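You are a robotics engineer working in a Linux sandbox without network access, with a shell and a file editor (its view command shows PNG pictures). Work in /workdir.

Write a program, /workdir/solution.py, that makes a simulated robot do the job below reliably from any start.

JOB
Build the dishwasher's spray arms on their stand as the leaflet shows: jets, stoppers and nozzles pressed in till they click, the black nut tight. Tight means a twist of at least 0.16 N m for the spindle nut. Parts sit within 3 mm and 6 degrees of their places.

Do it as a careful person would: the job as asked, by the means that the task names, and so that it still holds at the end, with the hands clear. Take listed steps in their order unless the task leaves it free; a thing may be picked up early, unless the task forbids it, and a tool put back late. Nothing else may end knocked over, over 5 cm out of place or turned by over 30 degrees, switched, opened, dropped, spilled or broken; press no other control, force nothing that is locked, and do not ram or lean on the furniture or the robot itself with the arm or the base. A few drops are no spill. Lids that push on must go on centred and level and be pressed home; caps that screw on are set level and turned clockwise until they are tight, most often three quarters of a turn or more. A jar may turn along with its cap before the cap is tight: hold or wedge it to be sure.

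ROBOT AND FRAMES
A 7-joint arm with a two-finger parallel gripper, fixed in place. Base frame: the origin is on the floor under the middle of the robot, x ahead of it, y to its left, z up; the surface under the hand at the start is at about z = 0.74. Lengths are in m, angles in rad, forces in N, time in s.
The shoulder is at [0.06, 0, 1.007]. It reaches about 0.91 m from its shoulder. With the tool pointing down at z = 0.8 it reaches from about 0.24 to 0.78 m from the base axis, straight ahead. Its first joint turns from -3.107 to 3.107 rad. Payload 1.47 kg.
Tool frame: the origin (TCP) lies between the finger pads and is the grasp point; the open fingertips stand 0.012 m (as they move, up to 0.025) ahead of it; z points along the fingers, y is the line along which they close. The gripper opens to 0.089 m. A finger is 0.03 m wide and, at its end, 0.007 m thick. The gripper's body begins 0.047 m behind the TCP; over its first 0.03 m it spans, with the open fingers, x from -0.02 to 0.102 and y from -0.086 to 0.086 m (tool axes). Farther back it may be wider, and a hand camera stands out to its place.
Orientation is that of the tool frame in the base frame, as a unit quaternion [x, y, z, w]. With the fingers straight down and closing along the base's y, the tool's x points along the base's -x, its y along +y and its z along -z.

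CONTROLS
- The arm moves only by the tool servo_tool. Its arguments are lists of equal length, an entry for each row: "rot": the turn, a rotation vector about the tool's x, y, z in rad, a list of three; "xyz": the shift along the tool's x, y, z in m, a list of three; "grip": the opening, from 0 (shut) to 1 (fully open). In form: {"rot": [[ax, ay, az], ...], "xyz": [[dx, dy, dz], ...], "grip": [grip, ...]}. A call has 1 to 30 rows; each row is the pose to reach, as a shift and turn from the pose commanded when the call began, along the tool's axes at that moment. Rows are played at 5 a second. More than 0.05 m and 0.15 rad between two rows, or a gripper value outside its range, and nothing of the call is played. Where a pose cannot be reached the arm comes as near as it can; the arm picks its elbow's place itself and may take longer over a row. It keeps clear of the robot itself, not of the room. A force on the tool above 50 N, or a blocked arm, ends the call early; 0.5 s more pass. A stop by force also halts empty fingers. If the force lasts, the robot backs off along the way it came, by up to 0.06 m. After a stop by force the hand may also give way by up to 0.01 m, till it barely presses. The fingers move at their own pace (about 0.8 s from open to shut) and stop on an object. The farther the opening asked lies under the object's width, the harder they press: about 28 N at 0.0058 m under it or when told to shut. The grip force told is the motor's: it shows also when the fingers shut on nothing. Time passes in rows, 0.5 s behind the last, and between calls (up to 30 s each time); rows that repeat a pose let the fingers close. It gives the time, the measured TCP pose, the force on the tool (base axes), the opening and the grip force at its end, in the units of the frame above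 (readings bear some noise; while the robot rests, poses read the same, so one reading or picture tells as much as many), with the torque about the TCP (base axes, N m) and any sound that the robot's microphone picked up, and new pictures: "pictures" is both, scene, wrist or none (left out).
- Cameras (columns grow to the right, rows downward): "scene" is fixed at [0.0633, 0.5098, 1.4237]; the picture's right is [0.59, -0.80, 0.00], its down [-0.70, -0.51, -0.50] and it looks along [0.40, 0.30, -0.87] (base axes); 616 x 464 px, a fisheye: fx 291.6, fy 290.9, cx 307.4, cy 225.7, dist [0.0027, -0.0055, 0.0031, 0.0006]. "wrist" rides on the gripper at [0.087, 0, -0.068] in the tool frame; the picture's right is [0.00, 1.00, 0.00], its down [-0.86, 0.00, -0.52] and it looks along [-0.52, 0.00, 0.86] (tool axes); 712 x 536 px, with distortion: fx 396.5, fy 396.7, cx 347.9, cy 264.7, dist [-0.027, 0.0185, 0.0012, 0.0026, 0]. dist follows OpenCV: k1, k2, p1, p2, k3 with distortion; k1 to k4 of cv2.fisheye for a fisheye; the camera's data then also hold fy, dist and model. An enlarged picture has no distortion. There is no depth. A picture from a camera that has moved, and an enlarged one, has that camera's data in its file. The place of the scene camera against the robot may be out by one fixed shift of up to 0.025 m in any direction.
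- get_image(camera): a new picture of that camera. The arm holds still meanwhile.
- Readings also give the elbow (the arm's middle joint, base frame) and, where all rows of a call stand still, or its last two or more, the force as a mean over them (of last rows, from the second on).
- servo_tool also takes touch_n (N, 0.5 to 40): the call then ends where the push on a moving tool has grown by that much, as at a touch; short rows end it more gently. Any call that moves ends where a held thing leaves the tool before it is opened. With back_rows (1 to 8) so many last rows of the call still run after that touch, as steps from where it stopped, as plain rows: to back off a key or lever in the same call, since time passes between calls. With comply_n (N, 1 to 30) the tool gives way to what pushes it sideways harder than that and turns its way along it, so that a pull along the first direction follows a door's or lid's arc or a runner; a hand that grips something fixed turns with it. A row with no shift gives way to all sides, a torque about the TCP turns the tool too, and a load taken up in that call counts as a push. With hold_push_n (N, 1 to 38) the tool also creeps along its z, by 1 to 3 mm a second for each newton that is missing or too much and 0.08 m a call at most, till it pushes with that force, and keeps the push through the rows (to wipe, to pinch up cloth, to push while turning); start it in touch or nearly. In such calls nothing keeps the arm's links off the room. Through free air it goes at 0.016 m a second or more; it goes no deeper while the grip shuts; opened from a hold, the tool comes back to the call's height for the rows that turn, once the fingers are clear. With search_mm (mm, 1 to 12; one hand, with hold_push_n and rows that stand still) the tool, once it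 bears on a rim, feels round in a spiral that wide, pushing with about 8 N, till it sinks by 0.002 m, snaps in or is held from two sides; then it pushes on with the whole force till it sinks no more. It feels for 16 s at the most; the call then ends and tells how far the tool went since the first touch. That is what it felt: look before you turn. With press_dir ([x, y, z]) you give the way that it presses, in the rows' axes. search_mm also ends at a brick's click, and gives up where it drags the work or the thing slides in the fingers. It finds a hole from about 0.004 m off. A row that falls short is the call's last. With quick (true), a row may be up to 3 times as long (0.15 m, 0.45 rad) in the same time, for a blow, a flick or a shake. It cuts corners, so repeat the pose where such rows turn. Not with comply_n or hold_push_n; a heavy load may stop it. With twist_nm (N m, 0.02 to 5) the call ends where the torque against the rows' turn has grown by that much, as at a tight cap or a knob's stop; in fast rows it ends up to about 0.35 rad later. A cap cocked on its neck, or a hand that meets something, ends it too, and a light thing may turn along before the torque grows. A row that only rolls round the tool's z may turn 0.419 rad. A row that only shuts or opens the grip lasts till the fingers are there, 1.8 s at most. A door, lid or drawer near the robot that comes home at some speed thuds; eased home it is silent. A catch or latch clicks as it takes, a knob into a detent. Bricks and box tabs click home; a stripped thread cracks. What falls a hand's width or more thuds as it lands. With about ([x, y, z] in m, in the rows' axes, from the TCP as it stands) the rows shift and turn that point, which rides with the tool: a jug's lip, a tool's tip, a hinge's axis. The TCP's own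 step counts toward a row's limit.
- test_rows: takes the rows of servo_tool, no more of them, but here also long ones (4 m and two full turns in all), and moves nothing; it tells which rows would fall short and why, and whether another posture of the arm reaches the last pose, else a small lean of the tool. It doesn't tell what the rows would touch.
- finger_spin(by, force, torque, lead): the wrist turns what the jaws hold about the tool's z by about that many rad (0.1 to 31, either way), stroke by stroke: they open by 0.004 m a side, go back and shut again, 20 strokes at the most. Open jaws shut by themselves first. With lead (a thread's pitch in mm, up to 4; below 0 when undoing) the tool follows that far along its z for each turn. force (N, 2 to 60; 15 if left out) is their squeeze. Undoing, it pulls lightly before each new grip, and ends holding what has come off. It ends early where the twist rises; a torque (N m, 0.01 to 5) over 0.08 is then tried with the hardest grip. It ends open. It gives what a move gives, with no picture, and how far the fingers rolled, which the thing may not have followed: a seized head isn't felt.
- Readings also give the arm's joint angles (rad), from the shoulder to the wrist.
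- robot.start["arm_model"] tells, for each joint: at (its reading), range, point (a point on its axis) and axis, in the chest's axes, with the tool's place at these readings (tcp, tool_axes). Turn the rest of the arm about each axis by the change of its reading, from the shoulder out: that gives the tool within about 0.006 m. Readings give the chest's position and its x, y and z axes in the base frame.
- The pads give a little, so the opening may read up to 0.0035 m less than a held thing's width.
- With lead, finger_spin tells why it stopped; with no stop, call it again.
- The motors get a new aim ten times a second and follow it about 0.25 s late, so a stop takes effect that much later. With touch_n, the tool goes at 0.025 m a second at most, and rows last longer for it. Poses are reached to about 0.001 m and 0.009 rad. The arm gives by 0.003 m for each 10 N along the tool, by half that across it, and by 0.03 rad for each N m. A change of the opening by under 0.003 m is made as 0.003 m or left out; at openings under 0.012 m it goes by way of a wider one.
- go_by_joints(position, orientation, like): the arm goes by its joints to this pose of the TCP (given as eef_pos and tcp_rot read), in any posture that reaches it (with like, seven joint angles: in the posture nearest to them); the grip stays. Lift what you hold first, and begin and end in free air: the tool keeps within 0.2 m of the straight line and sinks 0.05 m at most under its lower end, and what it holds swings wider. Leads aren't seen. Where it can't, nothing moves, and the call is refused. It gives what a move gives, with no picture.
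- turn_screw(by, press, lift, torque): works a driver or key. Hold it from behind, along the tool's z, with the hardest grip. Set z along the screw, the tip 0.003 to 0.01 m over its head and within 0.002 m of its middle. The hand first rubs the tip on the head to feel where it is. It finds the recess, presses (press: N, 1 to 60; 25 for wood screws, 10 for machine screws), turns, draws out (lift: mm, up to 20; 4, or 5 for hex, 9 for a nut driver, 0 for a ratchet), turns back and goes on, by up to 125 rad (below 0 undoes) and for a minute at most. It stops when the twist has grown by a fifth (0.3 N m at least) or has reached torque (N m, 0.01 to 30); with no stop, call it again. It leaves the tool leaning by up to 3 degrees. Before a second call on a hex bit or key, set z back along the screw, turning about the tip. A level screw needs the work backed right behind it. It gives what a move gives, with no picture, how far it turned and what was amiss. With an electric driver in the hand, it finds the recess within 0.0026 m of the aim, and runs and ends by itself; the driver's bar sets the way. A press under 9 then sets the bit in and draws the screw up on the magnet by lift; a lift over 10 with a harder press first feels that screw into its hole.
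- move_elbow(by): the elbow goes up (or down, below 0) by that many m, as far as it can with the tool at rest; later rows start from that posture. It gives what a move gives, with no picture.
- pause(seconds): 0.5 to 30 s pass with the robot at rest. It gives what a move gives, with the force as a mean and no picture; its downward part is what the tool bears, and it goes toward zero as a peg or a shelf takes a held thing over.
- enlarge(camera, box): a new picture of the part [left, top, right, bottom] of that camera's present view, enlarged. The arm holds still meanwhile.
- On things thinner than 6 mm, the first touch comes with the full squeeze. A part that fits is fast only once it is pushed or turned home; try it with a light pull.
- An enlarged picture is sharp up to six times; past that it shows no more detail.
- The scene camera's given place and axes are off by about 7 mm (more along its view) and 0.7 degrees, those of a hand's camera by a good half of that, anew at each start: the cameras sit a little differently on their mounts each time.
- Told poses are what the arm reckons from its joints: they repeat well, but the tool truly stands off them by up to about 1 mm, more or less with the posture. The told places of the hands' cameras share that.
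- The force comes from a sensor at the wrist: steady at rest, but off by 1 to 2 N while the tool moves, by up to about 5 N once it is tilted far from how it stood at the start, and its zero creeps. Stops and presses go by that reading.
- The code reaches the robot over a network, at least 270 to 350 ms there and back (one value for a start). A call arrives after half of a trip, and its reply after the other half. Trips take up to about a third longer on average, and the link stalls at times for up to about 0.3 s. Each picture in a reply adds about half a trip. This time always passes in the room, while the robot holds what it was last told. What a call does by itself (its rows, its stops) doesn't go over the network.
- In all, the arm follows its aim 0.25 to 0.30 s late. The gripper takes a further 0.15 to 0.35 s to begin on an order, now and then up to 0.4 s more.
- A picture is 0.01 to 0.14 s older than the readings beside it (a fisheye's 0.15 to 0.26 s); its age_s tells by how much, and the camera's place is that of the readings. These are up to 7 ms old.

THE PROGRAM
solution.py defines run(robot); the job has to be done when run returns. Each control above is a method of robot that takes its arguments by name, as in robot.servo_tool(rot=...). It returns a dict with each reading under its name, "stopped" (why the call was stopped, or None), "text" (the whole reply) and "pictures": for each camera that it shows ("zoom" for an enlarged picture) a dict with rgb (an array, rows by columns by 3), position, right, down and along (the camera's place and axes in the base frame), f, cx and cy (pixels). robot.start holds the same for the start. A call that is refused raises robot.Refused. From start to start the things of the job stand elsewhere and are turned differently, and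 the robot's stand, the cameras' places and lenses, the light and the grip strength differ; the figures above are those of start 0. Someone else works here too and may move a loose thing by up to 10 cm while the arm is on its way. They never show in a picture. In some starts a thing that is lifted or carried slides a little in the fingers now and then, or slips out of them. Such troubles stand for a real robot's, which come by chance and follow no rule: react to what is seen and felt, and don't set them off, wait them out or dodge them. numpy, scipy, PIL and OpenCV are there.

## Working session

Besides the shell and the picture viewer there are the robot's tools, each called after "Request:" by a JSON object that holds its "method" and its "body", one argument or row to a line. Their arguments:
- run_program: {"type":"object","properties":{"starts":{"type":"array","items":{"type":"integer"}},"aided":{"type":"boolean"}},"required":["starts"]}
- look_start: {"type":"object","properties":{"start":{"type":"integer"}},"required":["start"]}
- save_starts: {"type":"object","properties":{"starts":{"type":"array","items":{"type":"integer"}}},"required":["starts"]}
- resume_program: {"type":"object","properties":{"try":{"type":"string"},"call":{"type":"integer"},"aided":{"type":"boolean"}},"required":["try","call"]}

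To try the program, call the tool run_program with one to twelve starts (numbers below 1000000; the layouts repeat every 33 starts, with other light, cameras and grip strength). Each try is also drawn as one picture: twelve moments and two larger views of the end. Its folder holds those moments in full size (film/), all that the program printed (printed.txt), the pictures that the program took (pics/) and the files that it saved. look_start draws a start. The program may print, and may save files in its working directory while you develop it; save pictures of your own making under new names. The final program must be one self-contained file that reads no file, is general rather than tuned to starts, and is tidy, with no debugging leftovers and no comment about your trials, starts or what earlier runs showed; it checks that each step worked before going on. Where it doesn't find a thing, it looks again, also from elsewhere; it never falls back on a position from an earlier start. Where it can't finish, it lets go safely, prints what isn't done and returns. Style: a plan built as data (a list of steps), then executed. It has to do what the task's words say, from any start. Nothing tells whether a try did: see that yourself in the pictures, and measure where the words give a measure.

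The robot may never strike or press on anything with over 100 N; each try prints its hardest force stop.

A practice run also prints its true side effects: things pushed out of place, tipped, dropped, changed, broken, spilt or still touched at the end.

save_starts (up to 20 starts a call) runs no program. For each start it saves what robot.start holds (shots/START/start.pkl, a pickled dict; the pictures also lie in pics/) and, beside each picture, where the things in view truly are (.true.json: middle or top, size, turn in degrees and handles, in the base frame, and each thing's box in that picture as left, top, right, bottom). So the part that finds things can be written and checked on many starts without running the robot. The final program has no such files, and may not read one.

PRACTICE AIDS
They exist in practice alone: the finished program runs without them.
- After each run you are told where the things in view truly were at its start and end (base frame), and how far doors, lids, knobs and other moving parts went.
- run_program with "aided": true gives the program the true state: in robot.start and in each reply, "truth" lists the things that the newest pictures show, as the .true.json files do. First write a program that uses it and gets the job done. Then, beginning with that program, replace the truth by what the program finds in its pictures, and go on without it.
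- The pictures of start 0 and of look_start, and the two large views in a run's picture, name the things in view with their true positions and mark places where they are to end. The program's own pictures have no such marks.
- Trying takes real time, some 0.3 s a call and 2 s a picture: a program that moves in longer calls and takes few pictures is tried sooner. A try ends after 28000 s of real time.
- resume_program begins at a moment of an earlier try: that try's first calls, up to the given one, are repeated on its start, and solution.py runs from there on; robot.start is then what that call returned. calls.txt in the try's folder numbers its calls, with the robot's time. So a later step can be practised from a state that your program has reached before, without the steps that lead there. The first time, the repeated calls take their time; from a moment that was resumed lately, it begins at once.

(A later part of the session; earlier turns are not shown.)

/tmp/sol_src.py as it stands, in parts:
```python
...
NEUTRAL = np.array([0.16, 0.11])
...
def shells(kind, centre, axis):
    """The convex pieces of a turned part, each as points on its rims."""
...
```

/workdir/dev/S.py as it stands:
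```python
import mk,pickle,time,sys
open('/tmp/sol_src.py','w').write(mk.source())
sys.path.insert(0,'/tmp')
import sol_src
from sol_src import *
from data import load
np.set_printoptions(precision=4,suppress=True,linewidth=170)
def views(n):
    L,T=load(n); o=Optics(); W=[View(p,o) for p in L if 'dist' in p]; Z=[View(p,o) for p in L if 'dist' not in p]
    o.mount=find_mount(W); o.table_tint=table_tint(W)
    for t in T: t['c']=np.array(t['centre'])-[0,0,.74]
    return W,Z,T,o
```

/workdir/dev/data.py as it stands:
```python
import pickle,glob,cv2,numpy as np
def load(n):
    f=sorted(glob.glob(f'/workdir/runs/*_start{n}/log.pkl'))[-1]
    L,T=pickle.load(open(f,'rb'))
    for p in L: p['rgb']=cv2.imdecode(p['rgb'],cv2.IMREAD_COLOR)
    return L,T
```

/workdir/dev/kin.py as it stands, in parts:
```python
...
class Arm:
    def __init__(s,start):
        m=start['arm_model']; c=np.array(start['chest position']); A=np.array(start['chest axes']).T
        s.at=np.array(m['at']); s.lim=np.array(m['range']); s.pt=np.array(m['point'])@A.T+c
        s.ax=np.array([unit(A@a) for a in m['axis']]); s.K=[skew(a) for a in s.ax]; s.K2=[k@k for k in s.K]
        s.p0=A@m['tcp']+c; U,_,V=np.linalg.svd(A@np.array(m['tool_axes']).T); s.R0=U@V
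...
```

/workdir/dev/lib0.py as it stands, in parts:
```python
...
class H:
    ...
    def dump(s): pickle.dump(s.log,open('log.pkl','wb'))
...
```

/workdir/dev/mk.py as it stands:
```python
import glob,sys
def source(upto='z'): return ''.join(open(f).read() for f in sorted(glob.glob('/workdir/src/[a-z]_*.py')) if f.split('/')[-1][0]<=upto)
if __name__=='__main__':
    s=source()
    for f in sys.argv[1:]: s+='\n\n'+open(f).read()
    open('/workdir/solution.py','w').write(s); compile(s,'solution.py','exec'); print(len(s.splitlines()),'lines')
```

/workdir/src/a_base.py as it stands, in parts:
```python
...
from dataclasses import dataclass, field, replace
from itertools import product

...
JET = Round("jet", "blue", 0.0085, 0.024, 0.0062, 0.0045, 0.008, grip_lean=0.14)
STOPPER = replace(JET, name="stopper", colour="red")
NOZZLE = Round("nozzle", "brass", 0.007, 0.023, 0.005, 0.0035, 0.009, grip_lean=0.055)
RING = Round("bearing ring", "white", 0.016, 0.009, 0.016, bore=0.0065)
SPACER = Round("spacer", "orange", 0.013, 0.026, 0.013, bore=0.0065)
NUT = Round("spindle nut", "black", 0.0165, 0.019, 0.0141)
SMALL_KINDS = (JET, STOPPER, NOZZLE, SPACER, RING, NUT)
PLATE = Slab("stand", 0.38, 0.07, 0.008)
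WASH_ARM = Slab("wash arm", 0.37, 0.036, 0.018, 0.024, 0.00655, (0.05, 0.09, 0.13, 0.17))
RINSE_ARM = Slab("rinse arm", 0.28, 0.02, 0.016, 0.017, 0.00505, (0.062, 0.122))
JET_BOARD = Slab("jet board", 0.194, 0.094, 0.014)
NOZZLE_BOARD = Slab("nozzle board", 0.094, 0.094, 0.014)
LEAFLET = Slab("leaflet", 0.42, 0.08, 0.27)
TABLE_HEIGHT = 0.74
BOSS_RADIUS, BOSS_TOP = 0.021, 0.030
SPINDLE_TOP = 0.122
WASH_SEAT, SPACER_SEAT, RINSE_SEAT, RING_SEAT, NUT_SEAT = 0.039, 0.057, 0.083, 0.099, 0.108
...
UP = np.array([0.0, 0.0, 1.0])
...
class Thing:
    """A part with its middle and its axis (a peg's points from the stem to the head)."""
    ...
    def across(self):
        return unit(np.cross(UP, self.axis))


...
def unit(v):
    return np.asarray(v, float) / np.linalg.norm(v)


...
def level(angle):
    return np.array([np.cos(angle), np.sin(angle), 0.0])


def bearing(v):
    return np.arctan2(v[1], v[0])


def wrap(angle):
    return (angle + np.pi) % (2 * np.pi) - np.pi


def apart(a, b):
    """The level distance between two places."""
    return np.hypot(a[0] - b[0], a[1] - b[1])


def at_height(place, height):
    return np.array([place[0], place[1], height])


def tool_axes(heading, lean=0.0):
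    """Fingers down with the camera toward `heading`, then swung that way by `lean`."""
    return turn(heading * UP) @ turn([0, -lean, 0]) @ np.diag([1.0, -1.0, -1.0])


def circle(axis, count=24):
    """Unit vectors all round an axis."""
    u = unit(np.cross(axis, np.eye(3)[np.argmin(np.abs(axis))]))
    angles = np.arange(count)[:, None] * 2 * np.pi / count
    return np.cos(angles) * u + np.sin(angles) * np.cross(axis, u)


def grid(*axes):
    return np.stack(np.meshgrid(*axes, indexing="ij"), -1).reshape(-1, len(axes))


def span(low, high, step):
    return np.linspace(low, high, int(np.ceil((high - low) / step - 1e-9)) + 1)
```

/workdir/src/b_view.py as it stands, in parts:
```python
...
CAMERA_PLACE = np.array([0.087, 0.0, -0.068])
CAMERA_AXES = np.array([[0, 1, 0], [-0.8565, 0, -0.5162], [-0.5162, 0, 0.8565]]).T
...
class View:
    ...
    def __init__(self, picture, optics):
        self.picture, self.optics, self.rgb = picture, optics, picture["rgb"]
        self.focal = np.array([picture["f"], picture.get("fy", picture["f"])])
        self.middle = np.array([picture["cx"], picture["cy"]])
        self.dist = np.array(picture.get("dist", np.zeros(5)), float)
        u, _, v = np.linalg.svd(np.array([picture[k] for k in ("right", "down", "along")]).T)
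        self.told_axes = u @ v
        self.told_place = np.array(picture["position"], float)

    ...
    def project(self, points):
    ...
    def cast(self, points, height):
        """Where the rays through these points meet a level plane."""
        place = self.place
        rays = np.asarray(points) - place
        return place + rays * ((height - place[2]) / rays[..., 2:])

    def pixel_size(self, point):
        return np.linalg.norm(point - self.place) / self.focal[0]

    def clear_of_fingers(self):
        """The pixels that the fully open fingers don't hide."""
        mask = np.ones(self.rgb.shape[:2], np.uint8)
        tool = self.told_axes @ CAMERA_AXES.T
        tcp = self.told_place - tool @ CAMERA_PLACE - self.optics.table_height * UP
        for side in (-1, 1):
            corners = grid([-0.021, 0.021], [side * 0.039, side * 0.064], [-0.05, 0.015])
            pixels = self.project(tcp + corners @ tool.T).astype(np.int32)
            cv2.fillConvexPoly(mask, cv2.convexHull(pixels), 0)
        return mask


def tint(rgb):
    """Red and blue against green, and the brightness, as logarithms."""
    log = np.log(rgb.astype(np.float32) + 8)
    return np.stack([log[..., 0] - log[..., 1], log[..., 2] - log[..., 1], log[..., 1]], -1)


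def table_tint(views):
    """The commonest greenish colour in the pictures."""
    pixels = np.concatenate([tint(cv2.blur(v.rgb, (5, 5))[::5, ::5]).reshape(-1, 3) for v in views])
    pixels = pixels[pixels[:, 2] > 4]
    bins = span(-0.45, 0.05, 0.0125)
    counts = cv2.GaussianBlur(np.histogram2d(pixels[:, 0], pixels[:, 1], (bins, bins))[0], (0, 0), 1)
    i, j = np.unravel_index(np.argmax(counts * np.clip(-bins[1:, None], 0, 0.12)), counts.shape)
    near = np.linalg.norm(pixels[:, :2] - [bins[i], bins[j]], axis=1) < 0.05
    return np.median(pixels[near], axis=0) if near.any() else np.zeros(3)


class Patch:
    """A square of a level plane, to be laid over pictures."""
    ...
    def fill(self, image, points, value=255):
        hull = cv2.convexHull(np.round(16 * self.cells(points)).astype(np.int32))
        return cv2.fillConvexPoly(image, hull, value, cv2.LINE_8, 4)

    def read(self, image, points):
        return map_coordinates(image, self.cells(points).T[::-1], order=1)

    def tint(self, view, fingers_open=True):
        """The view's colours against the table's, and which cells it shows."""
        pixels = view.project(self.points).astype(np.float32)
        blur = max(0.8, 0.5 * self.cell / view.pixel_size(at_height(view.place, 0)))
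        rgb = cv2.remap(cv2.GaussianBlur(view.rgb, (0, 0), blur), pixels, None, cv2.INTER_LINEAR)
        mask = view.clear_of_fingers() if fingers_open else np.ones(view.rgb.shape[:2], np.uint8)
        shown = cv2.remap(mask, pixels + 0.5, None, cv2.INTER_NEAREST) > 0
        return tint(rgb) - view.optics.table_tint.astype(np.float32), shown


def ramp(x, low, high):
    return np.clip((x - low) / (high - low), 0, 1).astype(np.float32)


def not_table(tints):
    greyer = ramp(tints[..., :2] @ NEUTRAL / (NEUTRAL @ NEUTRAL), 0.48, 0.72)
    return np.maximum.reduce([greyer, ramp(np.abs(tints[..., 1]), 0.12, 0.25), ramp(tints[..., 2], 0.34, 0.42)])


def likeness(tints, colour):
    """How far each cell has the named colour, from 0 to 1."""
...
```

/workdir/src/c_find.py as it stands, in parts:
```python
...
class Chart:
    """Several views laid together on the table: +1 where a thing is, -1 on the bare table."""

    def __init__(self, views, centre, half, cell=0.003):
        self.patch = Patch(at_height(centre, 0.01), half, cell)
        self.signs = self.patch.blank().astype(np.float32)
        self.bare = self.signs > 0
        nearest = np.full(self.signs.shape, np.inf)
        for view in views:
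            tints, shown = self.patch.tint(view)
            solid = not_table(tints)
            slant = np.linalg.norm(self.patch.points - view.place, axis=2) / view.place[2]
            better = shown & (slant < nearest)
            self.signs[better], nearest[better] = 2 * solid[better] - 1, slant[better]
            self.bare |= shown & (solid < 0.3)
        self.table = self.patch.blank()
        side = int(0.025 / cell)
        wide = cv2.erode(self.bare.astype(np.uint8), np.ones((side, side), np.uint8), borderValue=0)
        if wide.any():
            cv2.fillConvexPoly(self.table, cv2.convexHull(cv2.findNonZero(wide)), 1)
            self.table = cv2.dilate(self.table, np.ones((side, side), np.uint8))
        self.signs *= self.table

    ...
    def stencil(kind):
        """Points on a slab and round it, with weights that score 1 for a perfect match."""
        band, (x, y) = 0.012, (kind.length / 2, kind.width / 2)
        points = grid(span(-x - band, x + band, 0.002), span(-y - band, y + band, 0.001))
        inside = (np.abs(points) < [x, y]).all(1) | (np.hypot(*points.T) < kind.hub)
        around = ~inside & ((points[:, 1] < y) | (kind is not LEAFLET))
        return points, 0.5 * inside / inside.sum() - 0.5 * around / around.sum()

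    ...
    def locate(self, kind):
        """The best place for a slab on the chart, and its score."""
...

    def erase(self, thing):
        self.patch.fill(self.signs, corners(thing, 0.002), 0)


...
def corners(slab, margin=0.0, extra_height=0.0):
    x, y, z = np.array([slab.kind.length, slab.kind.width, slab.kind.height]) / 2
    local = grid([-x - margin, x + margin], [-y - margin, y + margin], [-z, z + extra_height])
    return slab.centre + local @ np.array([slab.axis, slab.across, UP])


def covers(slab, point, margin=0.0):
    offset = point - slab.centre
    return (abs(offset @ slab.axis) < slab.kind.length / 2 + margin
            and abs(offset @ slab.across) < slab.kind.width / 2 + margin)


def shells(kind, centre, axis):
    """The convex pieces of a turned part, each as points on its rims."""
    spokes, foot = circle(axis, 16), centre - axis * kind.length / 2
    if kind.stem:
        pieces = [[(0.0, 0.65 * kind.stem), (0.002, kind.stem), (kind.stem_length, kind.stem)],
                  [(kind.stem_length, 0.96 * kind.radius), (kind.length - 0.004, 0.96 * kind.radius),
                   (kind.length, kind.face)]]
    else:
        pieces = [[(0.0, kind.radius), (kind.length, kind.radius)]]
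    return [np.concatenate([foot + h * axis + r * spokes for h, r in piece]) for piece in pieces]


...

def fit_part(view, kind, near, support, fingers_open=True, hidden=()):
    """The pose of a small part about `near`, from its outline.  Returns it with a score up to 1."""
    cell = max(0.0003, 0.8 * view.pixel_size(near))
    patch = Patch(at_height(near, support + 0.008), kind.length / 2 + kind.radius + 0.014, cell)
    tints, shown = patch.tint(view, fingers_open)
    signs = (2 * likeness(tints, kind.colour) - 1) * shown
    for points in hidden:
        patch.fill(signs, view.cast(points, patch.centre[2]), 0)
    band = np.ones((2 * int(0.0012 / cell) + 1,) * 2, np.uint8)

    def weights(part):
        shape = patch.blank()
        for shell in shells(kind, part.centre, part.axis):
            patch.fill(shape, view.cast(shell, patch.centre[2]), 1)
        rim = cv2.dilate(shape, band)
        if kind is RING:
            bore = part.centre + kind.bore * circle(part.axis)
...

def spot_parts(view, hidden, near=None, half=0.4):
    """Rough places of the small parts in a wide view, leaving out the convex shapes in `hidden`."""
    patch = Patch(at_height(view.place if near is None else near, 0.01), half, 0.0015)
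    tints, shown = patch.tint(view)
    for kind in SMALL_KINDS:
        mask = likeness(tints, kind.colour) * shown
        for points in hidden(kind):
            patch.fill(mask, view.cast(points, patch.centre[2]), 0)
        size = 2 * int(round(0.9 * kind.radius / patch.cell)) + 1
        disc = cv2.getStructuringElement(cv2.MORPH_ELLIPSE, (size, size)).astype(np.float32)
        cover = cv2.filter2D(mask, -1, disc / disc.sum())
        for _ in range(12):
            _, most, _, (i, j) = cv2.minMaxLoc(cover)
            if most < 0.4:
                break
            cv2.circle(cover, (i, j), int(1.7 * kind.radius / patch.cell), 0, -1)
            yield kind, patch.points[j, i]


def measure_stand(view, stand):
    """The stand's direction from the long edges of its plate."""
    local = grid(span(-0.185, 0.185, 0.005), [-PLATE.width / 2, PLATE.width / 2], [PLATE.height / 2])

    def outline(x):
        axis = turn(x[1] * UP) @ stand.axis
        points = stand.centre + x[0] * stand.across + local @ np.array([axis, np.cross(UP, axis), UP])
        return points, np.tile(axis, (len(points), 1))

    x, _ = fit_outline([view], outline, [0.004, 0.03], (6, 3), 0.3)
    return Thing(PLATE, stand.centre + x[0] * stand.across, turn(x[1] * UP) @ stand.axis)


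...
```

View /tmp/m.png

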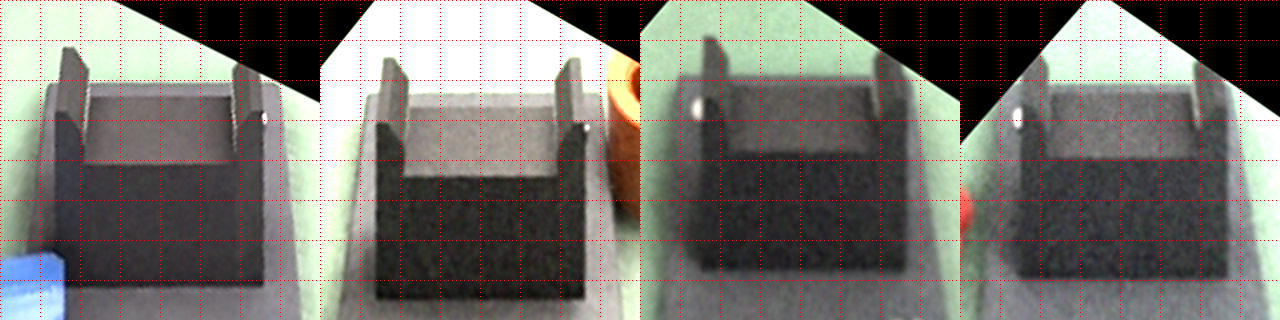

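```bash
cd /workdir/src; python3 - <<'E'
f='b_view.py'; s=open(f).read()
a=s.index("    def clear_of_fingers(self):"); b=s.index("def tint(rgb):")
s=s[:a]+'''    def fingers(self):
        """The two fully open fingers, as convex shapes."""
        tool = self.told_axes @ CAMERA_AXES.T
        tcp = self.told_place - tool @ CAMERA_PLACE - self.optics.table_height * UP
        return [tcp + grid([-0.021, 0.021], [side * 0.039, side * 0.064], [-0.05, 0.015]) @ tool.T
                for side in (-1, 1)]

    def clear_of(self, shapes):
        """The pixels that none of these convex shapes, nor a finger, covers."""
        mask = np.ones(self.rgb.shape[:2], np.uint8)
        for points in self.fingers() + list(shapes):
            ahead = points[(points - self.place) @ self.axes[:, 2] > 0.01]
            if len(ahead):
                cv2.fillConvexPoly(mask, cv2.convexHull(self.project(ahead).astype(np.int32)), 0)
        return mask


'''+s[b:]
a=s.index("    def tint(self, view, fingers_open=True):"); b=s.index("def ramp(")
s=s[:a]+'''
class Overlay(Patch):
    """A patch as one view shows it, with its colours told against the table's."""

    def __init__(self, view, centre, half, cell):
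        super().__init__(centre, half, cell)
        self.view, self.pixels = view, view.project(self.points).astype(np.float32)
        blur = max(0.8, 0.5 * cell / view.pixel_size(at_height(view.place, 0)))
        rgb = cv2.remap(cv2.GaussianBlur(view.rgb, (0, 0), blur), self.pixels, None, cv2.INTER_LINEAR)
        self.tints = tint(rgb) - view.optics.table_tint.astype(np.float32)

    def shown(self, hidden=()):
        return cv2.remap(self.view.clear_of(hidden), self.pixels, None, cv2.INTER_NEAREST) > 0


'''+s[b:]
open(f,'w').write(s)
f='c_find.py'; s=open(f).read()
s=s.replace('''    def __init__(self, views, centre, half, cell=0.003):''','''    def __init__(self, views, centre, half, hidden=(), cell=0.003):''')
s=s.replace('''            tints, shown = self.patch.tint(view)
            solid = not_table(tints)
''','''            overlay = Overlay(view, self.patch.centre, half, cell)
            solid, shown = not_table(overlay.tints), overlay.shown(hidden)
''')
s=s.replace('''    def erase(self, thing):
        self.patch.fill(self.signs, corners(thing, 0.002), 0)
''','''    def erase(self, shape):
        self.patch.fill(self.signs, shape, 0)

    def shows_gone(self, slab):
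        """Whether much bare table shows where the slab should be."""
        points, weights = self.stencil(slab.kind)
        inside = points[weights > 0] @ np.array([slab.axis, slab.across]) + slab.centre
        return np.mean(self.patch.read(self.signs, inside) < -0.5) > 0.2
''')
s=s.replace('''    else:
        pieces = [[(0.0, kind.radius), (kind.length, kind.radius)]]''','''    else:
        chamfer = kind.radius - kind.face
        pieces = [[(0.0, kind.radius), (kind.length - chamfer, kind.radius), (kind.length, kind.face)]]''')
s=s.replace("def fit_part(view, kind, near, support, fingers_open=True, hidden=()):","def fit_part(view, kind, near, support, hidden):")
s=s.replace('''    patch = Patch(at_height(near, support + 0.008), kind.length / 2 + kind.radius + 0.014, cell)
    tints, shown = patch.tint(view, fingers_open)
    signs = (2 * likeness(tints, kind.colour) - 1) * shown
    for points in hidden:
        patch.fill(signs, view.cast(points, patch.centre[2]), 0)
''','''    patch = Overlay(view, at_height(near, support + 0.008), kind.length + kind.radius + 0.014, cell)
    signs = (2 * likeness(patch.tints, kind.colour) - 1) * patch.shown(hidden)
''')
a=s.index("def spot_parts("); b=s.index("def measure_stand(")
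s=s[:a]+'''def spot_parts(overlay, kind, hidden):
    """Rough places of small parts of a kind, leaving out what the shapes in `hidden` cover."""
    def disc(radius):
        size = 2 * int(round(radius / overlay.cell)) + 1
        return cv2.getStructuringElement(cv2.MORPH_ELLIPSE, (size, size)).astype(np.float32)

    shown = overlay.shown(hidden)
    mask, core = likeness(overlay.tints, kind.colour) * shown, disc(0.9 * kind.radius)
    cover = cv2.filter2D(mask, -1, core / core.sum())
    wide = disc(2 * kind.radius)
    cover *= cv2.filter2D(shown - mask, -1, wide / wide.sum()) > 0.25
    for _ in range(10):
        _, most, _, (i, j) = cv2.minMaxLoc(cover)
        if most < 0.45:
            break
        cv2.circle(cover, (i, j), int(1.7 * kind.radius / overlay.cell), 0, -1)
        yield overlay.points[j, i]


'''+s[b:]
open(f,'w').write(s)
E
cat > d_bench.py <<'E'


# ---------------------------------------------------------------------------------------------
# What is known of the bench
# ---------------------------------------------------------------------------------------------

LEAFLET_SLOPE = 2.2
STACK = ((RING, BOSS_TOP), (WASH_ARM, WASH_SEAT), (SPACER, SPACER_SEAT), (RINSE_ARM, RINSE_SEAT),
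         (RING, RING_SEAT), (NUT, NUT_SEAT))


def block(centre, top, radius=0.0, axis=(1.0, 0.0), half_length=0.0, half_width=0.0):
    """An upright obstacle: a rectangle grown by `radius`, from the table up to `top`."""
    return (centre[0], centre[1], axis[0], axis[1], half_length, half_width, radius, top)


def blocks_of(thing):
    kind = thing.kind
    if isinstance(kind, Slab):
        top = thing.centre[2] + kind.height / 2
        return [block(thing.centre, top, 0.0, thing.axis, kind.length / 2, kind.width / 2),
                block(thing.centre, top, kind.hub)]
    if not thing.lying:
        return [block(thing.centre, thing.centre[2] + kind.length / 2, kind.radius)]
    head = thing.centre + thing.axis * kind.stem_length / 2
    return [block(head, head[2] + kind.radius, 0.0, thing.axis,
                  (kind.length - kind.stem_length) / 2, kind.radius),
            block(thing.centre, head[2] + kind.stem, 0.0, thing.axis, kind.length / 2, kind.stem)]


def block_shape(row, margin=0.002):
    """The corners of a block."""
    x, y, c, s, half_length, half_width, radius, top = row
    rim = grid([-half_length, half_length], [-half_width, half_width], [0.0, top])
    rim = rim @ np.array([[c, s, 0], [-s, c, 0], UP]) + [x, y, 0]
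    return (rim[:, None] + (radius + margin) * circle(UP, 8)).reshape(-1, 3)


class Obstacles:
    """Blocks on the table, and the table itself."""

    def __init__(self, blocks):
        self.rows = np.array(blocks, float).reshape(-1, 8)
        self.extent = np.hypot(self.rows[:, 4], self.rows[:, 5]) + self.rows[:, 6]

    def distances(self, points, chosen=slice(None)):
        x, y, c, s, half_length, half_width, radius, _ = self.rows[chosen].T
        dx, dy = points[:, :1] - x, points[:, 1:2] - y
        return np.hypot(np.maximum(np.abs(dx * c + dy * s) - half_length, 0),
                        np.maximum(np.abs(dy * c - dx * s) - half_width, 0)) - radius

    def depth(self, points, margin):
        """How far the points would have to rise to be clear of all that is within the margin."""
        lowest, middle = points[:, 2].min(), points.mean(0)
        reach = np.hypot(*(points - middle)[:, :2].T).max() + margin
        near = np.hypot(*(self.rows[:, :2] - middle[:2]).T) < reach + self.extent
        near &= self.rows[:, 7] > lowest - margin - 0.03
        if not near.any():
            return -lowest
        tops = np.where(self.distances(points, near) < margin, self.rows[near, 7], 0.0)
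        return np.max(tops.max(1) - points[:, 2])

    def clears(self, points, margin):
        return self.depth(points, margin) < -margin


class Bench:
    """The stand with what is built on it, and the things that lie about."""

    def __init__(self, shoulder):
        self.shoulder = shoulder
        self.chart = self.stand = self.leaflet = self.rinse_axis = None
        self.slabs, self.parts, self.clutter = {}, [], []
        self.stacked = 0            # how many entries of STACK are on the spindle
        self.filled = set()         # (arm, distance along it) of the holes that have their pegs

    def arm_on_stand(self, kind):
        if kind is WASH_ARM:
            return Thing(kind, at_height(self.stand.centre, WASH_SEAT + kind.height / 2), self.stand.axis)
        axis = self.stand.across if self.rinse_axis is None else self.rinse_axis
        return Thing(kind, at_height(self.stand.centre, RINSE_SEAT + kind.height / 2), axis)

    def hole(self, kind, distance):
        arm = self.arm_on_stand(kind)
        return arm.centre + distance * arm.axis + kind.height / 2 * UP

    def spindle_blocks(self):
        return [block(self.stand.centre, BOSS_TOP, 0.025), block(self.stand.centre, SPINDLE_TOP, 0.006)]

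    def stand_blocks(self):
        stand = self.stand
        return blocks_of(stand) + self.spindle_blocks() + [
            block(stand.centre + side * 0.15 * stand.axis, 0.052, 0.0, stand.axis, 0.009, 0.026)
            for side in (-1, 1)]

    def built_blocks(self, stacked=None):
        """What is built, or what will be once `stacked` parts are on the spindle, with their pegs."""
        blocks = []
        for kind, seat in STACK[:self.stacked if stacked is None else stacked]:
            if isinstance(kind, Round):
                blocks.append(block(self.stand.centre, seat + kind.length, kind.radius))
                continue
            blocks += blocks_of(self.arm_on_stand(kind))
            peg = JET if kind is WASH_ARM else NOZZLE
            for distance in (side * d for d in kind.holes for side in (-1, 1)):
                if stacked is not None or (kind, distance) in self.filled:
                    hole = self.hole(kind, distance)
                    blocks.append(block(hole, hole[2] + peg.length - peg.stem_length, peg.radius))
        return blocks

    def leaflet_blocks(self):
        if self.leaflet is None:
            return []
        back = self.leaflet.across
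        foot = self.leaflet.centre - back * LEAFLET.width / 2
        return [block(foot + back * (depth + 0.22) / 2, min(LEAFLET.height, (depth + 0.012) * LEAFLET_SLOPE),
                      0.0, self.leaflet.axis, LEAFLET.length / 2 + 0.005, (0.22 - depth) / 2)
                for depth in span(0.0, 0.12, 0.012)]

    def obstacles(self, without=(), stacked=None):
        blocks = self.leaflet_blocks() + self.clutter
        if self.stand is not None:
            blocks += self.stand_blocks() + self.built_blocks(stacked)
        for thing in [*self.slabs.values(), *self.parts]:
            if thing not in without:
                blocks += blocks_of(thing)
        return Obstacles(blocks)

    def support(self, place):
        """The height of what a small part would lie on there."""
        return max([0.0] + [s.kind.height for s in [self.stand, *self.slabs.values()] if covers(s, place)])

    def on_table(self, place, margin=0.0):
        ring = place + margin * circle(UP, 8)
        return bool(np.all(self.chart.patch.read(self.chart.table.astype(np.float32), ring) > 0.5))

    def shapes(self, blocks):
        return [block_shape(row) for row in blocks]

    def leaflet_shape(self):
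        if self.leaflet is None:
            return []
        side, depth = grid(span(-0.22, 0.22, 0.04), span(0.0, 0.2, 0.02)).T
        height = np.minimum(depth * LEAFLET_SLOPE, LEAFLET.height)
        foot = at_height(self.leaflet.centre - self.leaflet.across * LEAFLET.width / 2, 0.0)
        local = np.r_[np.c_[side, depth, height], np.c_[side, depth, 0 * height]]
        return [foot + local @ np.array([self.leaflet.axis, self.leaflet.across, UP])]

    def lookalikes(self, kind):
        """Shapes of the things that have the colour of this kind of part."""
        blocks = self.built_blocks()
        if kind.stem or kind is SPACER:
            own = {RING.radius, NUT.radius, WASH_ARM.hub, RINSE_ARM.hub, 0.0}
            shapes = [block_shape(row, 0.006) for row in blocks if row[6] not in own]
            floors = [BOSS_TOP + 0.02 if row[7] < RINSE_SEAT + 0.01 else RINSE_SEAT
                      for row in blocks if row[6] not in own]
            return self.leaflet_shape() + [np.maximum(s, [-9, -9, z]) for s, z in zip(shapes, floors)]
        blocks += self.stand_blocks() if kind is NUT else self.spindle_blocks()
        for slab in self.slabs.values():
            if kind is RING or slab.kind.hub:
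                blocks += blocks_of(slab)
        return self.leaflet_shape() + self.shapes(blocks)

    def read_survey(self, views):
        """Finds all that is on the table anew."""
        built = self.shapes(self.built_blocks()) if self.stacked else []
        self.chart = chart = Chart(views, self.stand.centre, 0.8, built)
        chart.erase(corners(self.stand, 0.002))
        self.slabs, self.parts, self.leaflet, self.clutter = {}, [], None, []
        for kind in (JET_BOARD, WASH_ARM, RINSE_ARM, NOZZLE_BOARD, LEAFLET):
            if kind not in dict(STACK[:self.stacked]):
                slab, score = chart.locate(kind)
                if score > (0.45 if kind is LEAFLET else 0.6):
                    self.slabs[kind] = slab
                    chart.erase(corners(slab, 0.002))
        self.leaflet = self.slabs.pop(LEAFLET, None)
        for view in views:
            self.note_parts(view, 0.45)
        self.clutter = self.unknown_blocks()

    def unknown_blocks(self):
        """Whatever else stands on the table counts as tall."""
        chart = self.chart
        rest = ((chart.signs > 0) & ~chart.bare).astype(np.uint8)
        for row in self.obstacles().rows:
            chart.patch.fill(rest, block_shape(row, 0.015), 0)
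        rest = cv2.morphologyEx(rest, cv2.MORPH_OPEN, cv2.getStructuringElement(cv2.MORPH_ELLIPSE, (13, 13)))
        blocks = []
        for outline in cv2.findContours(rest, cv2.RETR_EXTERNAL, cv2.CHAIN_APPROX_SIMPLE)[0]:
            (i, j), size, angle = cv2.minAreaRect(outline)
            centre = chart.patch.centre[:2] + (np.array([i, j]) - chart.patch.half) * chart.patch.cell
            blocks.append(block(centre, 0.2, 0.01, level(np.radians(angle)),
                                *np.multiply(size, chart.patch.cell / 2)))
        return blocks

    def note_parts(self, view, half):
        """Brings the list of small parts up to date with a wide view."""
        overlay = Overlay(view, at_height(view.place, 0.01), half, 0.0015)
        seen = []
        for kind in SMALL_KINDS:
            hidden = self.lookalikes(kind)
            for near in spot_parts(overlay, kind, hidden):
                known = [p for p in self.parts if p.kind is kind and apart(p.centre, near) < 0.008]
                if known and known[0].seen_from < 0.9 * np.linalg.norm(view.place - near):
                    seen.append(known[0])
                elif self.on_table(near):
                    part, score = fit_part(view, kind, near, self.support(near), hidden)
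                    if score > 0.55 and not any(apart(part.centre, p.centre) < 0.011 for p in seen):
                        seen.append(part)
        self.parts = seen + [p for p in self.parts if apart(p.centre, view.place) > 0.06
                             and not any(apart(p.centre, s.centre) < 0.012 for s in seen)]

    def slab_moved(self, view):
        chart = Chart([view], view.place, 0.3)
        return any(chart.shows_gone(slab) for slab in self.slabs.values())
E
cat > e_arm.py <<'E'


# ---------------------------------------------------------------------------------------------
# The arm: its shape, its postures and its ways
# ---------------------------------------------------------------------------------------------

FULL_OPENING = 0.089
PAD_HALF_WIDTH, PAD_CORNER = 0.015, 0.005


def fingertip(opening):
    """How far the fingertips stand ahead of the TCP."""
    return np.interp(opening, [0, 0.014, 0.026, 0.036, 0.05, 0.089],
                     [0.0248, 0.0256, 0.0256, 0.0251, 0.0235, 0.0129])


def box_points(x, y, z, step):
    points = grid(span(*x, step), span(*y, step), span(*z, step))
    low, high = points.min(0), points.max(0)
    return points[((points == low) | (points == high))[:, [0, 2]].any(1)]


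def mirrored(points):
    return np.r_[points, points * [1, -1, 1]]


@lru_cache(maxsize=None)
def finger_points(opening):
    """Points on the fingers, in the tool's frame."""
    tip, y, half = fingertip(opening), opening / 2, PAD_HALF_WIDTH + 0.001
    arc = span(0, np.pi / 2, 0.4)
    edge = np.r_[grid(span(0, half - PAD_CORNER, 0.003), [tip]),
                 np.c_[half - PAD_CORNER * (1 - np.sin(arc)), tip - PAD_CORNER * (1 - np.cos(arc))],
                 grid([half], span(tip - 0.045, tip - PAD_CORNER, 0.005))]
    edge = np.r_[edge, edge * [-1, 1]]
    plates = [np.insert(edge, 1, y + depth, axis=1) for depth in (0.0, 0.0037, 0.0073)]
    rib = box_points((-0.009, 0.009), (y + 0.011, y + 0.0145), (tip - 0.045, tip - 0.012), 0.006)
    joint = box_points((-0.018, 0.018), (y, y + 0.018), (tip - 0.06, tip - 0.042), 0.009)
    return mirrored(np.concatenate(plates + [rib, joint]))


@lru_cache(maxsize=None)
def body_points(opening):
    """Points on the rest of the hand and on its camera, in the tool's frame."""
    tip, y = fingertip(opening), opening / 2
    links = np.r_[box_points((-0.012, 0.012), (y, y + 0.03), (tip - 0.075, tip - 0.056), 0.012),
                  box_points((-0.008, 0.008), (0.05, 0.058 + 0.32 * opening), (-0.1, tip - 0.068), 0.012)]
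    return np.r_[mirrored(links),
                 box_points((-0.027, 0.027), (-0.053, 0.053), (-0.15, -0.046), 0.012),
                 box_points((-0.057, -0.033), (-0.03, 0.03), (-0.135, -0.087), 0.012),
                 box_points((0.075, 0.112), (-0.016, 0.016), (-0.1, -0.058), 0.016),
                 box_points((-0.05, 0.05), (-0.04, 0.04), (-0.25, -0.15), 0.025)]


def hand_points(opening):
    opening = round(opening, 3)
    return np.r_[finger_points(opening)[::5], body_points(opening)]


class Arm:
    """The arm's kinematics, from the model that the robot tells."""

    def __init__(self, start):
        model, chest = start["arm_model"], np.array(start["chest axes"]).T
        origin = np.array(start["chest position"]) - TABLE_HEIGHT * UP
        self.zero, self.limits = np.array(model["at"]), np.array(model["range"])
        self.points = np.array(model["point"]) @ chest.T + origin
        self.axes = np.array([unit(chest @ axis) for axis in model["axis"]])
        self.cross = np.array([np.cross(np.eye(3), axis) for axis in self.axes])
        self.cross2 = self.cross @ self.cross
        self.tcp = chest @ model["tcp"] + origin
        self.tool = Rotation.from_matrix(chest @ np.array(model["tool_axes"]).T).as_matrix()
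        self.shoulder = self.points[0]
        scene = start["pictures"].get("scene")
        self.scene_camera = np.array(scene["position"] if scene else 9 * UP) - TABLE_HEIGHT * UP

    def pose(self, q):
        """The TCP, the tool's axes, and each joint's place and axis."""
        change = (q - self.zero)[:, None, None]
        turns = np.eye(3) + np.sin(change) * self.cross + (1 - np.cos(change)) * self.cross2
        axes, shift = np.eye(3), np.zeros(3)
        joints, spins = np.empty((7, 3)), np.empty((7, 3))
        for i in range(7):
            joints[i], spins[i] = axes @ self.points[i] + shift, axes @ self.axes[i]
            axes = axes @ turns[i]
            shift = joints[i] - axes @ self.points[i]
        return axes @ self.tcp + shift, axes @ self.tool, joints, spins

    def solve(self, place, axes, seed, margin=0.1):
        """Joint angles for a pose, reached from the seed with the elbow kept up, or None."""
        q = np.array(seed, float)
        for count in range(50):
            tcp, tool, joints, spins = self.pose(q)
            error = np.r_[place - tcp, 0.3 * cv2.Rodrigues(axes @ tool.T)[0].ravel()]
            jacobian = np.r_[np.cross(spins, tcp - joints).T, 0.3 * spins.T]
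            inverse = jacobian.T @ np.linalg.inv(jacobian @ jacobian.T + 1e-4 * np.eye(6))
            pull = -q[2] * np.eye(7)[2] * (count < 35)
            step = pull + inverse @ (error - jacobian @ pull)
            size = np.abs(step).max()
            q = np.clip(q + step * min(1.0, 0.4 / max(size, 1e-9)),
                        self.limits[:, 0] + margin, self.limits[:, 1] - margin)
            if size < 2e-3:
                break
        return q if np.linalg.norm(error) < 1e-3 else None

    def postures(self, place, axes):
        """The postures in which the arm reaches a pose with some reach to spare."""
        wrist = place - 0.247 * axes[:, 2] - self.shoulder
        if np.linalg.norm(wrist) > 0.72:
            return
        azimuth = bearing(wrist)
        roll = wrap(azimuth - bearing(np.cross(UP, axes[:, 1])))
        if axes[2, 2] < -0.55:
            seeds = [(azimuth, 0, 0, 1.7, 0, 1.2, roll), (azimuth, 0, 0, 2.5, 0, 0.2, roll),
                     (azimuth, -0.4, 0, 2.7, 0, -0.3, roll)]
        else:
            side = np.sign(roll)
            seeds = [(azimuth, 0.4, 0, 2.3, side * 1.7, 1.2, side * 2.6),
                     (azimuth, 0.4, 0, 2.3, -side * 1.7, 1.2, -side * 2.6),
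                     (azimuth, 0.6, 0, 2.0, side * 1.0, -1.3, 0), (azimuth, 0.6, 0, 2.0, -side * 1.0, -1.3, 0)]
        found = []
        for seed in seeds:
            q = self.solve(place, axes, seed)
            if q is None or any(np.abs(q - other).max() < 0.3 for other in found):
                continue
            found.append(q)
            if self.follows(q, place + 0.012 * level(azimuth), axes) is not None:
                yield q

    def follows(self, q, place, axes):
        """The posture at a pose nearby, if the arm gets there without much ado."""
        near = self.solve(place, axes, q, 0.05)
        return near if near is not None and np.abs(near - q).max() < 0.5 else None

    def links_clear(self, q, obstacles):
        tcp, tool, joints, _ = self.pose(q)
        flange = tcp - 0.247 * tool[:, 2]
        line = np.r_[np.linspace(joints[3], joints[5], 8), np.linspace(joints[5], flange, 3)]
        hand = np.linspace(flange, tcp, 4)
        return (obstacles.clears(line, 0.07) and self.off_own_body(hand, joints)
                and np.linalg.norm(np.r_[line, hand] - self.scene_camera, axis=1).min() > 0.14)

    def off_own_body(self, points, joints):
        body = np.r_[np.linspace(self.shoulder - 0.3 * UP, self.shoulder, 5),
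                     np.linspace(self.shoulder, joints[3], 5)]
        return np.linalg.norm(points[:, None] - body, axis=2).min() > 0.14

    def clear(self, q, points, obstacles, margin):
        tcp, tool = self.pose(q)[:2]
        return obstacles.clears(tcp + points @ tool.T, margin) and self.links_clear(q, obstacles)

    def ways(self, start, goal, points, obstacles):
        """Lists of postures that lead to the goal, clear of the obstacles."""
        margin = next((m for m in (0.03, 0.02, 0.012, 0.006) if
                       all(self.clear(q, points, obstacles, m + 0.002) for q in (start, goal))), 0.003)

        def free(a, b):
            count = 2 + int(np.abs(b - a).max() / 0.03)
            shares = np.random.default_rng(0).permutation(np.linspace(0, 1, count)[1:-1])
            return all(self.clear(a + share * (b - a), points, obstacles, margin) for share in shares)

        def raised(q, lift):
            tcp, tool = self.pose(q)[:2]
            return self.solve(tcp + lift * UP, tool, q, 0.03)

        def routes():
            yield []
            for lift in (0.05, 0.1, 0.18):
                ends = [raised(start, lift), raised(goal, lift)]
                middle = raised((start + goal) / 2, lift)
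                yield from ([middle], ends[:1], ends[1:], ends, [ends[0], middle, ends[1]])
            chance = np.random.default_rng(1)
            for _ in range(150):
                middle = (start + goal) / 2 + chance.normal(0, [0.3, 0.3, 0.1, 0.4, 0.5, 0.5, 0.5])
                middle = np.clip(middle, self.limits[:, 0] + 0.1, self.limits[:, 1] - 0.1)
                yield [middle] if chance.random() < 0.5 else [raised(start, 0.08), middle, raised(goal, 0.08)]

        for route in routes():
            way = [start, *route, goal]
            if all(q is not None for q in route) and all(free(a, b) for a, b in zip(way, way[1:])):
                yield [q for a, b in zip(way, way[1:]) for q in self.legs(a, b)]

    def legs(self, a, b):
        """A move by the joints, cut into legs on which the tool keeps near a straight line."""
        track = np.array([self.pose(a + share * (b - a))[0] for share in np.linspace(0, 1, 7)])
        bulge = np.linalg.norm(track - np.linspace(track[0], track[-1], 7), axis=1).max()
        sag = min(track[0, 2], track[-1, 2]) - track[:, 2].min()
        if bulge < 0.1 and sag < 0.025 and np.abs(b - a).max() < 1.7:
            return [b]
        return self.legs(a, (a + b) / 2) + self.legs((a + b) / 2, b)
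E
sed -i 's/^from itertools import product/from functools import lru_cache\nfrom itertools import product/' a_base.py
cd ../dev; cat > c6.py <<'E'
from S import *
SL=pickle.load(open('slabs.pkl','rb'))
NAME={'wash jet':JET,'flush stopper':STOPPER,'rinse nozzle':NOZZLE,'bearing ring':RING,'spacer':SPACER,'spindle nut':NUT}
out={}
for n in map(int,sys.argv[1:] or range(33,66)):
    W,Z,T,o=views(n); b=Bench(np.array([.06,0,.267])); st=Thing(PLATE,*SL[n]['stand'])
    if st.across@st.centre<0: st.axis=-st.axis
    b.stand=st; t0=time.time(); b.read_survey(W); dt=time.time()-t0
    P=[t for t in T if t['name'] in NAME]
    miss=[(t['name'],t['centre']) for t in P if not any(p.kind is NAME[t['name']] and apart(p.centre,t['c'])<.006 for p in b.parts)]
    extra=[(p.kind.name,p.centre.round(3)) for p in b.parts if not any(p.kind is NAME[t['name']] and apart(p.centre,t['c'])<.006 for t in P)]
    print(n,'%.1f'%dt,[sum(p.kind is k for p in b.parts) for k in SMALL_KINDS],len(b.slabs),b.leaflet is not None,np.round(b.clutter,2).tolist(),miss,extra if len(b.parts)!=16 else '')
    for z in Z:
        q=z.picture.get('part')
        if q:
            k=NAME[q['name']]; c=np.array(q['centre'])-[0,0,.74]
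            p,s=fit_part(z,k,c,b.support(c),b.lookalikes(k)); b.parts=[x for x in b.parts if apart(x.centre,c)>.008]+[p]
    out[n]=b
pickle.dump(out,open('bench.pkl','wb'))
E
python3 c6.py
```

```text
33 7.0 [6, 2, 5, 1, 2, 1] 4 True [] [] []
34 7.1 [7, 2, 5, 1, 2, 0] 4 True [] [('spindle nut', [0.524, -0.464, 0.75])] []
35 8.1 [7, 2, 5, 1, 2, 0] 4 True [] [('spindle nut', [0.571, 0.012, 0.75])] []
36 7.2 [7, 2, 4, 1, 2, 1] 4 True [] [] [('spindle nut', array([0.503, 0.282, 0.01 ]))]
37 6.9 [5, 2, 6, 1, 1, 1] 4 True [] [('bearing ring', [0.441, -0.02, 0.744]), ('wash jet', [0.029, 0.447, 0.748])] 
38 8.4 [6, 2, 5, 1, 2, 1] 4 True [] [] []
39 8.0 [6, 2, 4, 1, 0, 0] 4 True [] [('bearing ring', [0.587, -0.102, 0.744]), ('bearing ring', [0.814, 0.023, 0.744]), ('spindle nut', [0.823, 0.295, 0.75])] []
40 7.4 [6, 2, 4, 1, 2, 1] 4 True [] [] 
41 7.8 [7, 2, 4, 1, 2, 2] 4 True [] [('bearing ring', [0.587, 0.02, 0.744])] [('spindle nut', array([0.401, 0.126, 0.01 ])), ('bearing ring', array([0.372, 0.16 , 0.004]))]
42 7.4 [6, 2, 5, 1, 3, 1] 4 True [] [] [('spindle nut', array([ 0.487, -0.001,  0.01 ])), ('bearing ring', array([0.243, 0.144, 0.004]))]
43 7.2 [7, 2, 4, 1, 1, 0] 4 True [] [('bearing ring', [0.703, -0.153, 0.744]), ('spindle nut', [0.757, 0.164, 0.75])] []
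44 6.8 [7, 2, 5, 1, 2, 1] 4 True [] [] []
45 8.0 [6, 2, 5, 1, 2, 1] 4 True [] [] [('spindle nut', array([0.591, 0.002, 0.01 ]))]
46 4.6 [1, 1, 4, 1, 3, 2] 3 True [[1.09, 0.2, 0.71, 0.71, 0.02, 0.02, 0.01, 0.2]] [('wash jet', [0.139, 0.371, 0.748])] [('spindle nut', array([0.378, 0.006, 0.01 ])), ('bearing ring', array([0.336, 0.032, 0.004]))]
47 8.3 [6, 3, 4, 1, 2, 1] 4 True [] [] [('nozzle', array([0.66 , 0.196, 0.007])), ('spindle nut', array([0.821, 0.164, 0.01 ]))]
48 7.5 [7, 2, 4, 1, 2, 0] 4 True [] [('spindle nut', [0.827, -0.231, 0.75])] 
49 7.4 [6, 2, 5, 1, 3, 0] 4 True [] [('spindle nut', [0.789, -0.385, 0.75])] [('bearing ring', array([ 0.32 , -0.092,  0.004]))]
50 8.0 [7, 2, 4, 1, 1, 0] 4 True [] [('bearing ring', [0.535, 0.367, 0.744]), ('bearing ring', [0.753, 0.168, 0.744]), ('wash jet', [0.196, 0.753, 0.748]), ('spindle nut', [0.615, 0.312, 0.75])] [('bearing ring', array([0.541, 0.371, 0.004])), ('jet', array([0.197, 0.76 , 0.008]))]
51 7.8 [6, 2, 4, 1, 1, 0] 4 True [] [('bearing ring', [0.642, -0.059, 0.744])] [('nozzle', array([0.691, 0.188, 0.007]))]
52 7.9 [7, 2, 4, 1, 2, 0] 4 True [] [] 
53 6.5 [6, 2, 4, 1, 2, 0] 4 True [] [('rinse nozzle', [0.81, 0.244, 0.747])] []
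54 7.1 [7, 2, 5, 1, 2, 1] 4 True [] [] []
55 7.4 [7, 2, 5, 1, 2, 1] 4 True [] [] [('spindle nut', array([0.768, 0.146, 0.01 ]))]
56 7.9 [7, 2, 4, 1, 0, 1] 4 True [] [('bearing ring', [0.7, 0.485, 0.744]), ('bearing ring', [0.411, 0.054, 0.744])] []
57 7.1 [6, 2, 5, 1, 2, 1] 4 True [] [] []
58 7.2 [6, 2, 4, 1, 2, 0] 4 True [] [('spindle nut', [0.645, 0.061, 0.75])] []
59 8.4 [6, 2, 4, 1, 2, 1] 4 True [] [] 
60 8.1 [6, 2, 5, 0, 2, 0] 4 True [] [('spacer', [0.859, 0.225, 0.753]), ('spindle nut', [0.616, 0.404, 0.75])] []
61 7.8 [6, 2, 5, 1, 2, 1] 4 True [] [] []
62 8.9 [6, 2, 5, 1, 1, 0] 4 True [] [('bearing ring', [0.769, -0.097, 0.744]), ('wash jet', [0.539, 0.546, 0.748])] [('nozzle', array([0.785, 0.128, 0.007])), ('nozzle', array([0.785, 0.128, 0.007])), ('jet', array([0.543, 0.553, 0.008]))]
63 7.5 [6, 2, 4, 1, 1, 0] 4 True [] [('bearing ring', [0.695, -0.013, 0.744]), ('rinse nozzle', [0.815, 0.234, 0.747]), ('spindle nut', [0.614, -0.073, 0.75])] [('nozzle', array([0.809, 0.229, 0.012])), ('nozzle', array([0.781, 0.099, 0.007]))]
64 8.9 [7, 2, 4, 1, 2, 1] 4 True [] [] []
65 7.7 [6, 2, 5, 0, 1, 0] 4 True [] [('bearing ring', [0.53, -0.049, 0.744]), ('spacer', [0.832, 0.171, 0.753]), ('spindle nut', [0.656, 0.149, 0.75])] []
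```

```bash
cd /workdir/dev; cat > c7.py <<'E'
from S import *
B=pickle.load(open('bench.pkl','rb')); import collections
SC=collections.defaultdict(list); IM=[]; IM2=[]
for n in map(int,sys.argv[1:]):
    W,Z,T,o=views(n); b=B[n]; b=pickle.load(open('bench.pkl','rb'))[n]
    K={k.name:k for k in SMALL_KINDS+(PLATE,JET_BOARD,WASH_ARM,RINSE_ARM,NOZZLE_BOARD,LEAFLET)}
    NAME={'wash jet':JET,'flush stopper':STOPPER,'rinse nozzle':NOZZLE,'bearing ring':RING,'spacer':SPACER,'spindle nut':NUT}
    P=[z.picture['part'] for z in Z if 'part' in z.picture]
    for v in W:
        ov=Overlay(v,at_height(v.place,.01),.45,.0015)
        for k in SMALL_KINDS:
            hid=b.lookalikes(k); got=[]
            for near in spot_parts(ov,k,hid):
                if not b.on_table(near): continue
                p,s=fit_part(v,k,near,b.support(near),hid)
                ok=any(NAME[t['name']] is k and apart(t['centre'],p.centre)<.007 for t in P); SC[k.name,ok].append(s); got.append(p)
                if (not ok and s>.5) or (ok and s<.55):
                    im=v.rgb.copy()
                    for sh in shells(k,p.centre,p.axis): cv2.polylines(im,[cv2.convexHull(np.int32(v.project(sh)))],True,(255,0,255))
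                    u=v.project(p.centre); im=cv2.resize(cv2.getRectSubPix(im,(75,75),(float(u[0]),float(u[1]))),(150,150)); cv2.putText(im,f'{n} {k.name[-5:]} {s:.2f}',(2,12),0,.45,(255,255,0)); (IM2 if ok else IM).append(im)
for k in sorted(SC): print(k,len(SC[k]),np.percentile(SC[k],[0,10,50,90,100]).round(2))
def pad(I,n): return (I+[np.zeros((150,150,3),np.uint8)]*n)[:n]
I=pad(IM,20)+pad(IM2,10); cv2.imwrite('/tmp/m.png',np.vstack([np.hstack(I[i:i+10]) for i in range(0,30,10)])[...,::-1])
E
python3 c7.py 34 39 41 42 56 65 | cut -c1-200
```

```text
('bearing ring', False) 14 [-0.    0.22  0.3   0.58  0.66]
('bearing ring', True) 11 [0.55 0.63 0.83 0.87 0.88]
('jet', False) 2 [0.08 0.16 0.47 0.79 0.86]
('jet', True) 217 [0.27 0.77 0.89 0.92 0.94]
('nozzle', False) 3 [0.84 0.84 0.85 0.85 0.85]
('nozzle', True) 166 [0.29 0.7  0.85 0.89 0.92]
('spacer', True) 22 [0.35 0.8  0.89 0.91 0.92]
('spindle nut', False) 4 [0.49 0.52 0.6  0.78 0.86]
('spindle nut', True) 8 [0.38 0.43 0.52 0.68 0.71]
('stopper', True) 63 [0.3  0.81 0.88 0.91 0.93]
```

View /tmp/m.png

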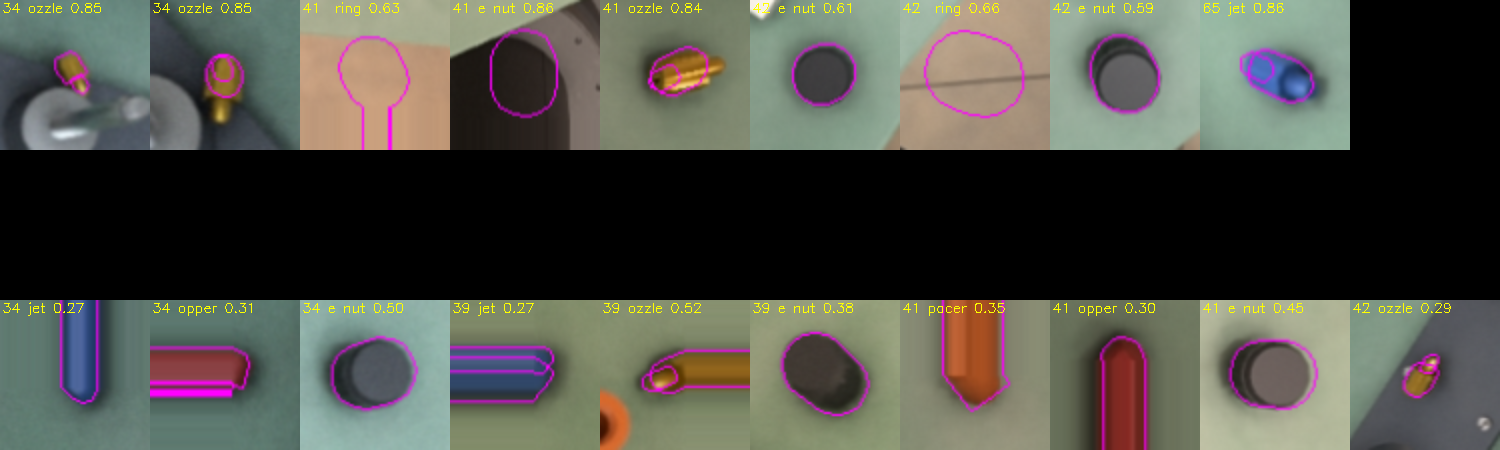

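```bash
cd /workdir/dev; cat > c8.py <<'E'
from S import *
R={'bearing ring':[],'spindle nut':[]}
for n in range(33,66):
    W,Z,T,o=views(n)
    for t in T:
        if t['name'] in R:
            for v in W:
                ov=Overlay(v,at_height(t['c'],t['size'][2]),.02,.001)
                if ov.shown().all():
                    d=np.linalg.norm(ov.points-ov.centre,axis=2); m=(d<.013)&(d>.009); c=np.median(ov.tints[m],0)
                    R[t['name']].append([*c,c[:2]@NEUTRAL/(NEUTRAL@NEUTRAL),likeness(ov.tints,'white')[m].mean(),likeness(ov.tints,'black')[m].mean(),n])
for k,v in R.items(): v=np.array(v); print(k,len(v)); print(np.percentile(v,[0,2,10,50,90,98,100],axis=0)[:,:6].round(2))
E
python3 c8.py
```

```text
bearing ring 148
[[ 0.11  0.06 -0.05  0.78  0.62  0.  ]
 [ 0.12  0.07  0.22  0.87  0.84  0.  ]
 [ 0.16  0.08  0.35  0.95  1.    0.  ]
 [ 0.17  0.09  0.45  1.    1.    0.  ]
 [ 0.18  0.11  0.53  1.04  1.    0.  ]
 [ 0.19  0.15  0.57  1.08  1.    0.08]
 [ 0.19  0.17  0.59  1.14  1.    0.2 ]]
spindle nut 51
[[ 0.15  0.13 -0.97  1.03  0.    0.67]
 [ 0.15  0.13 -0.96  1.04  0.    0.71]
 [ 0.15  0.14 -0.9   1.05  0.    0.91]
 [ 0.16  0.14 -0.74  1.11  0.    1.  ]
 [ 0.17  0.15 -0.4   1.15  0.    1.  ]
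 [ 0.17  0.15 -0.2   1.17  0.29  1.  ]
 [ 0.17  0.15 -0.19  1.17  0.33  1.  ]]
```

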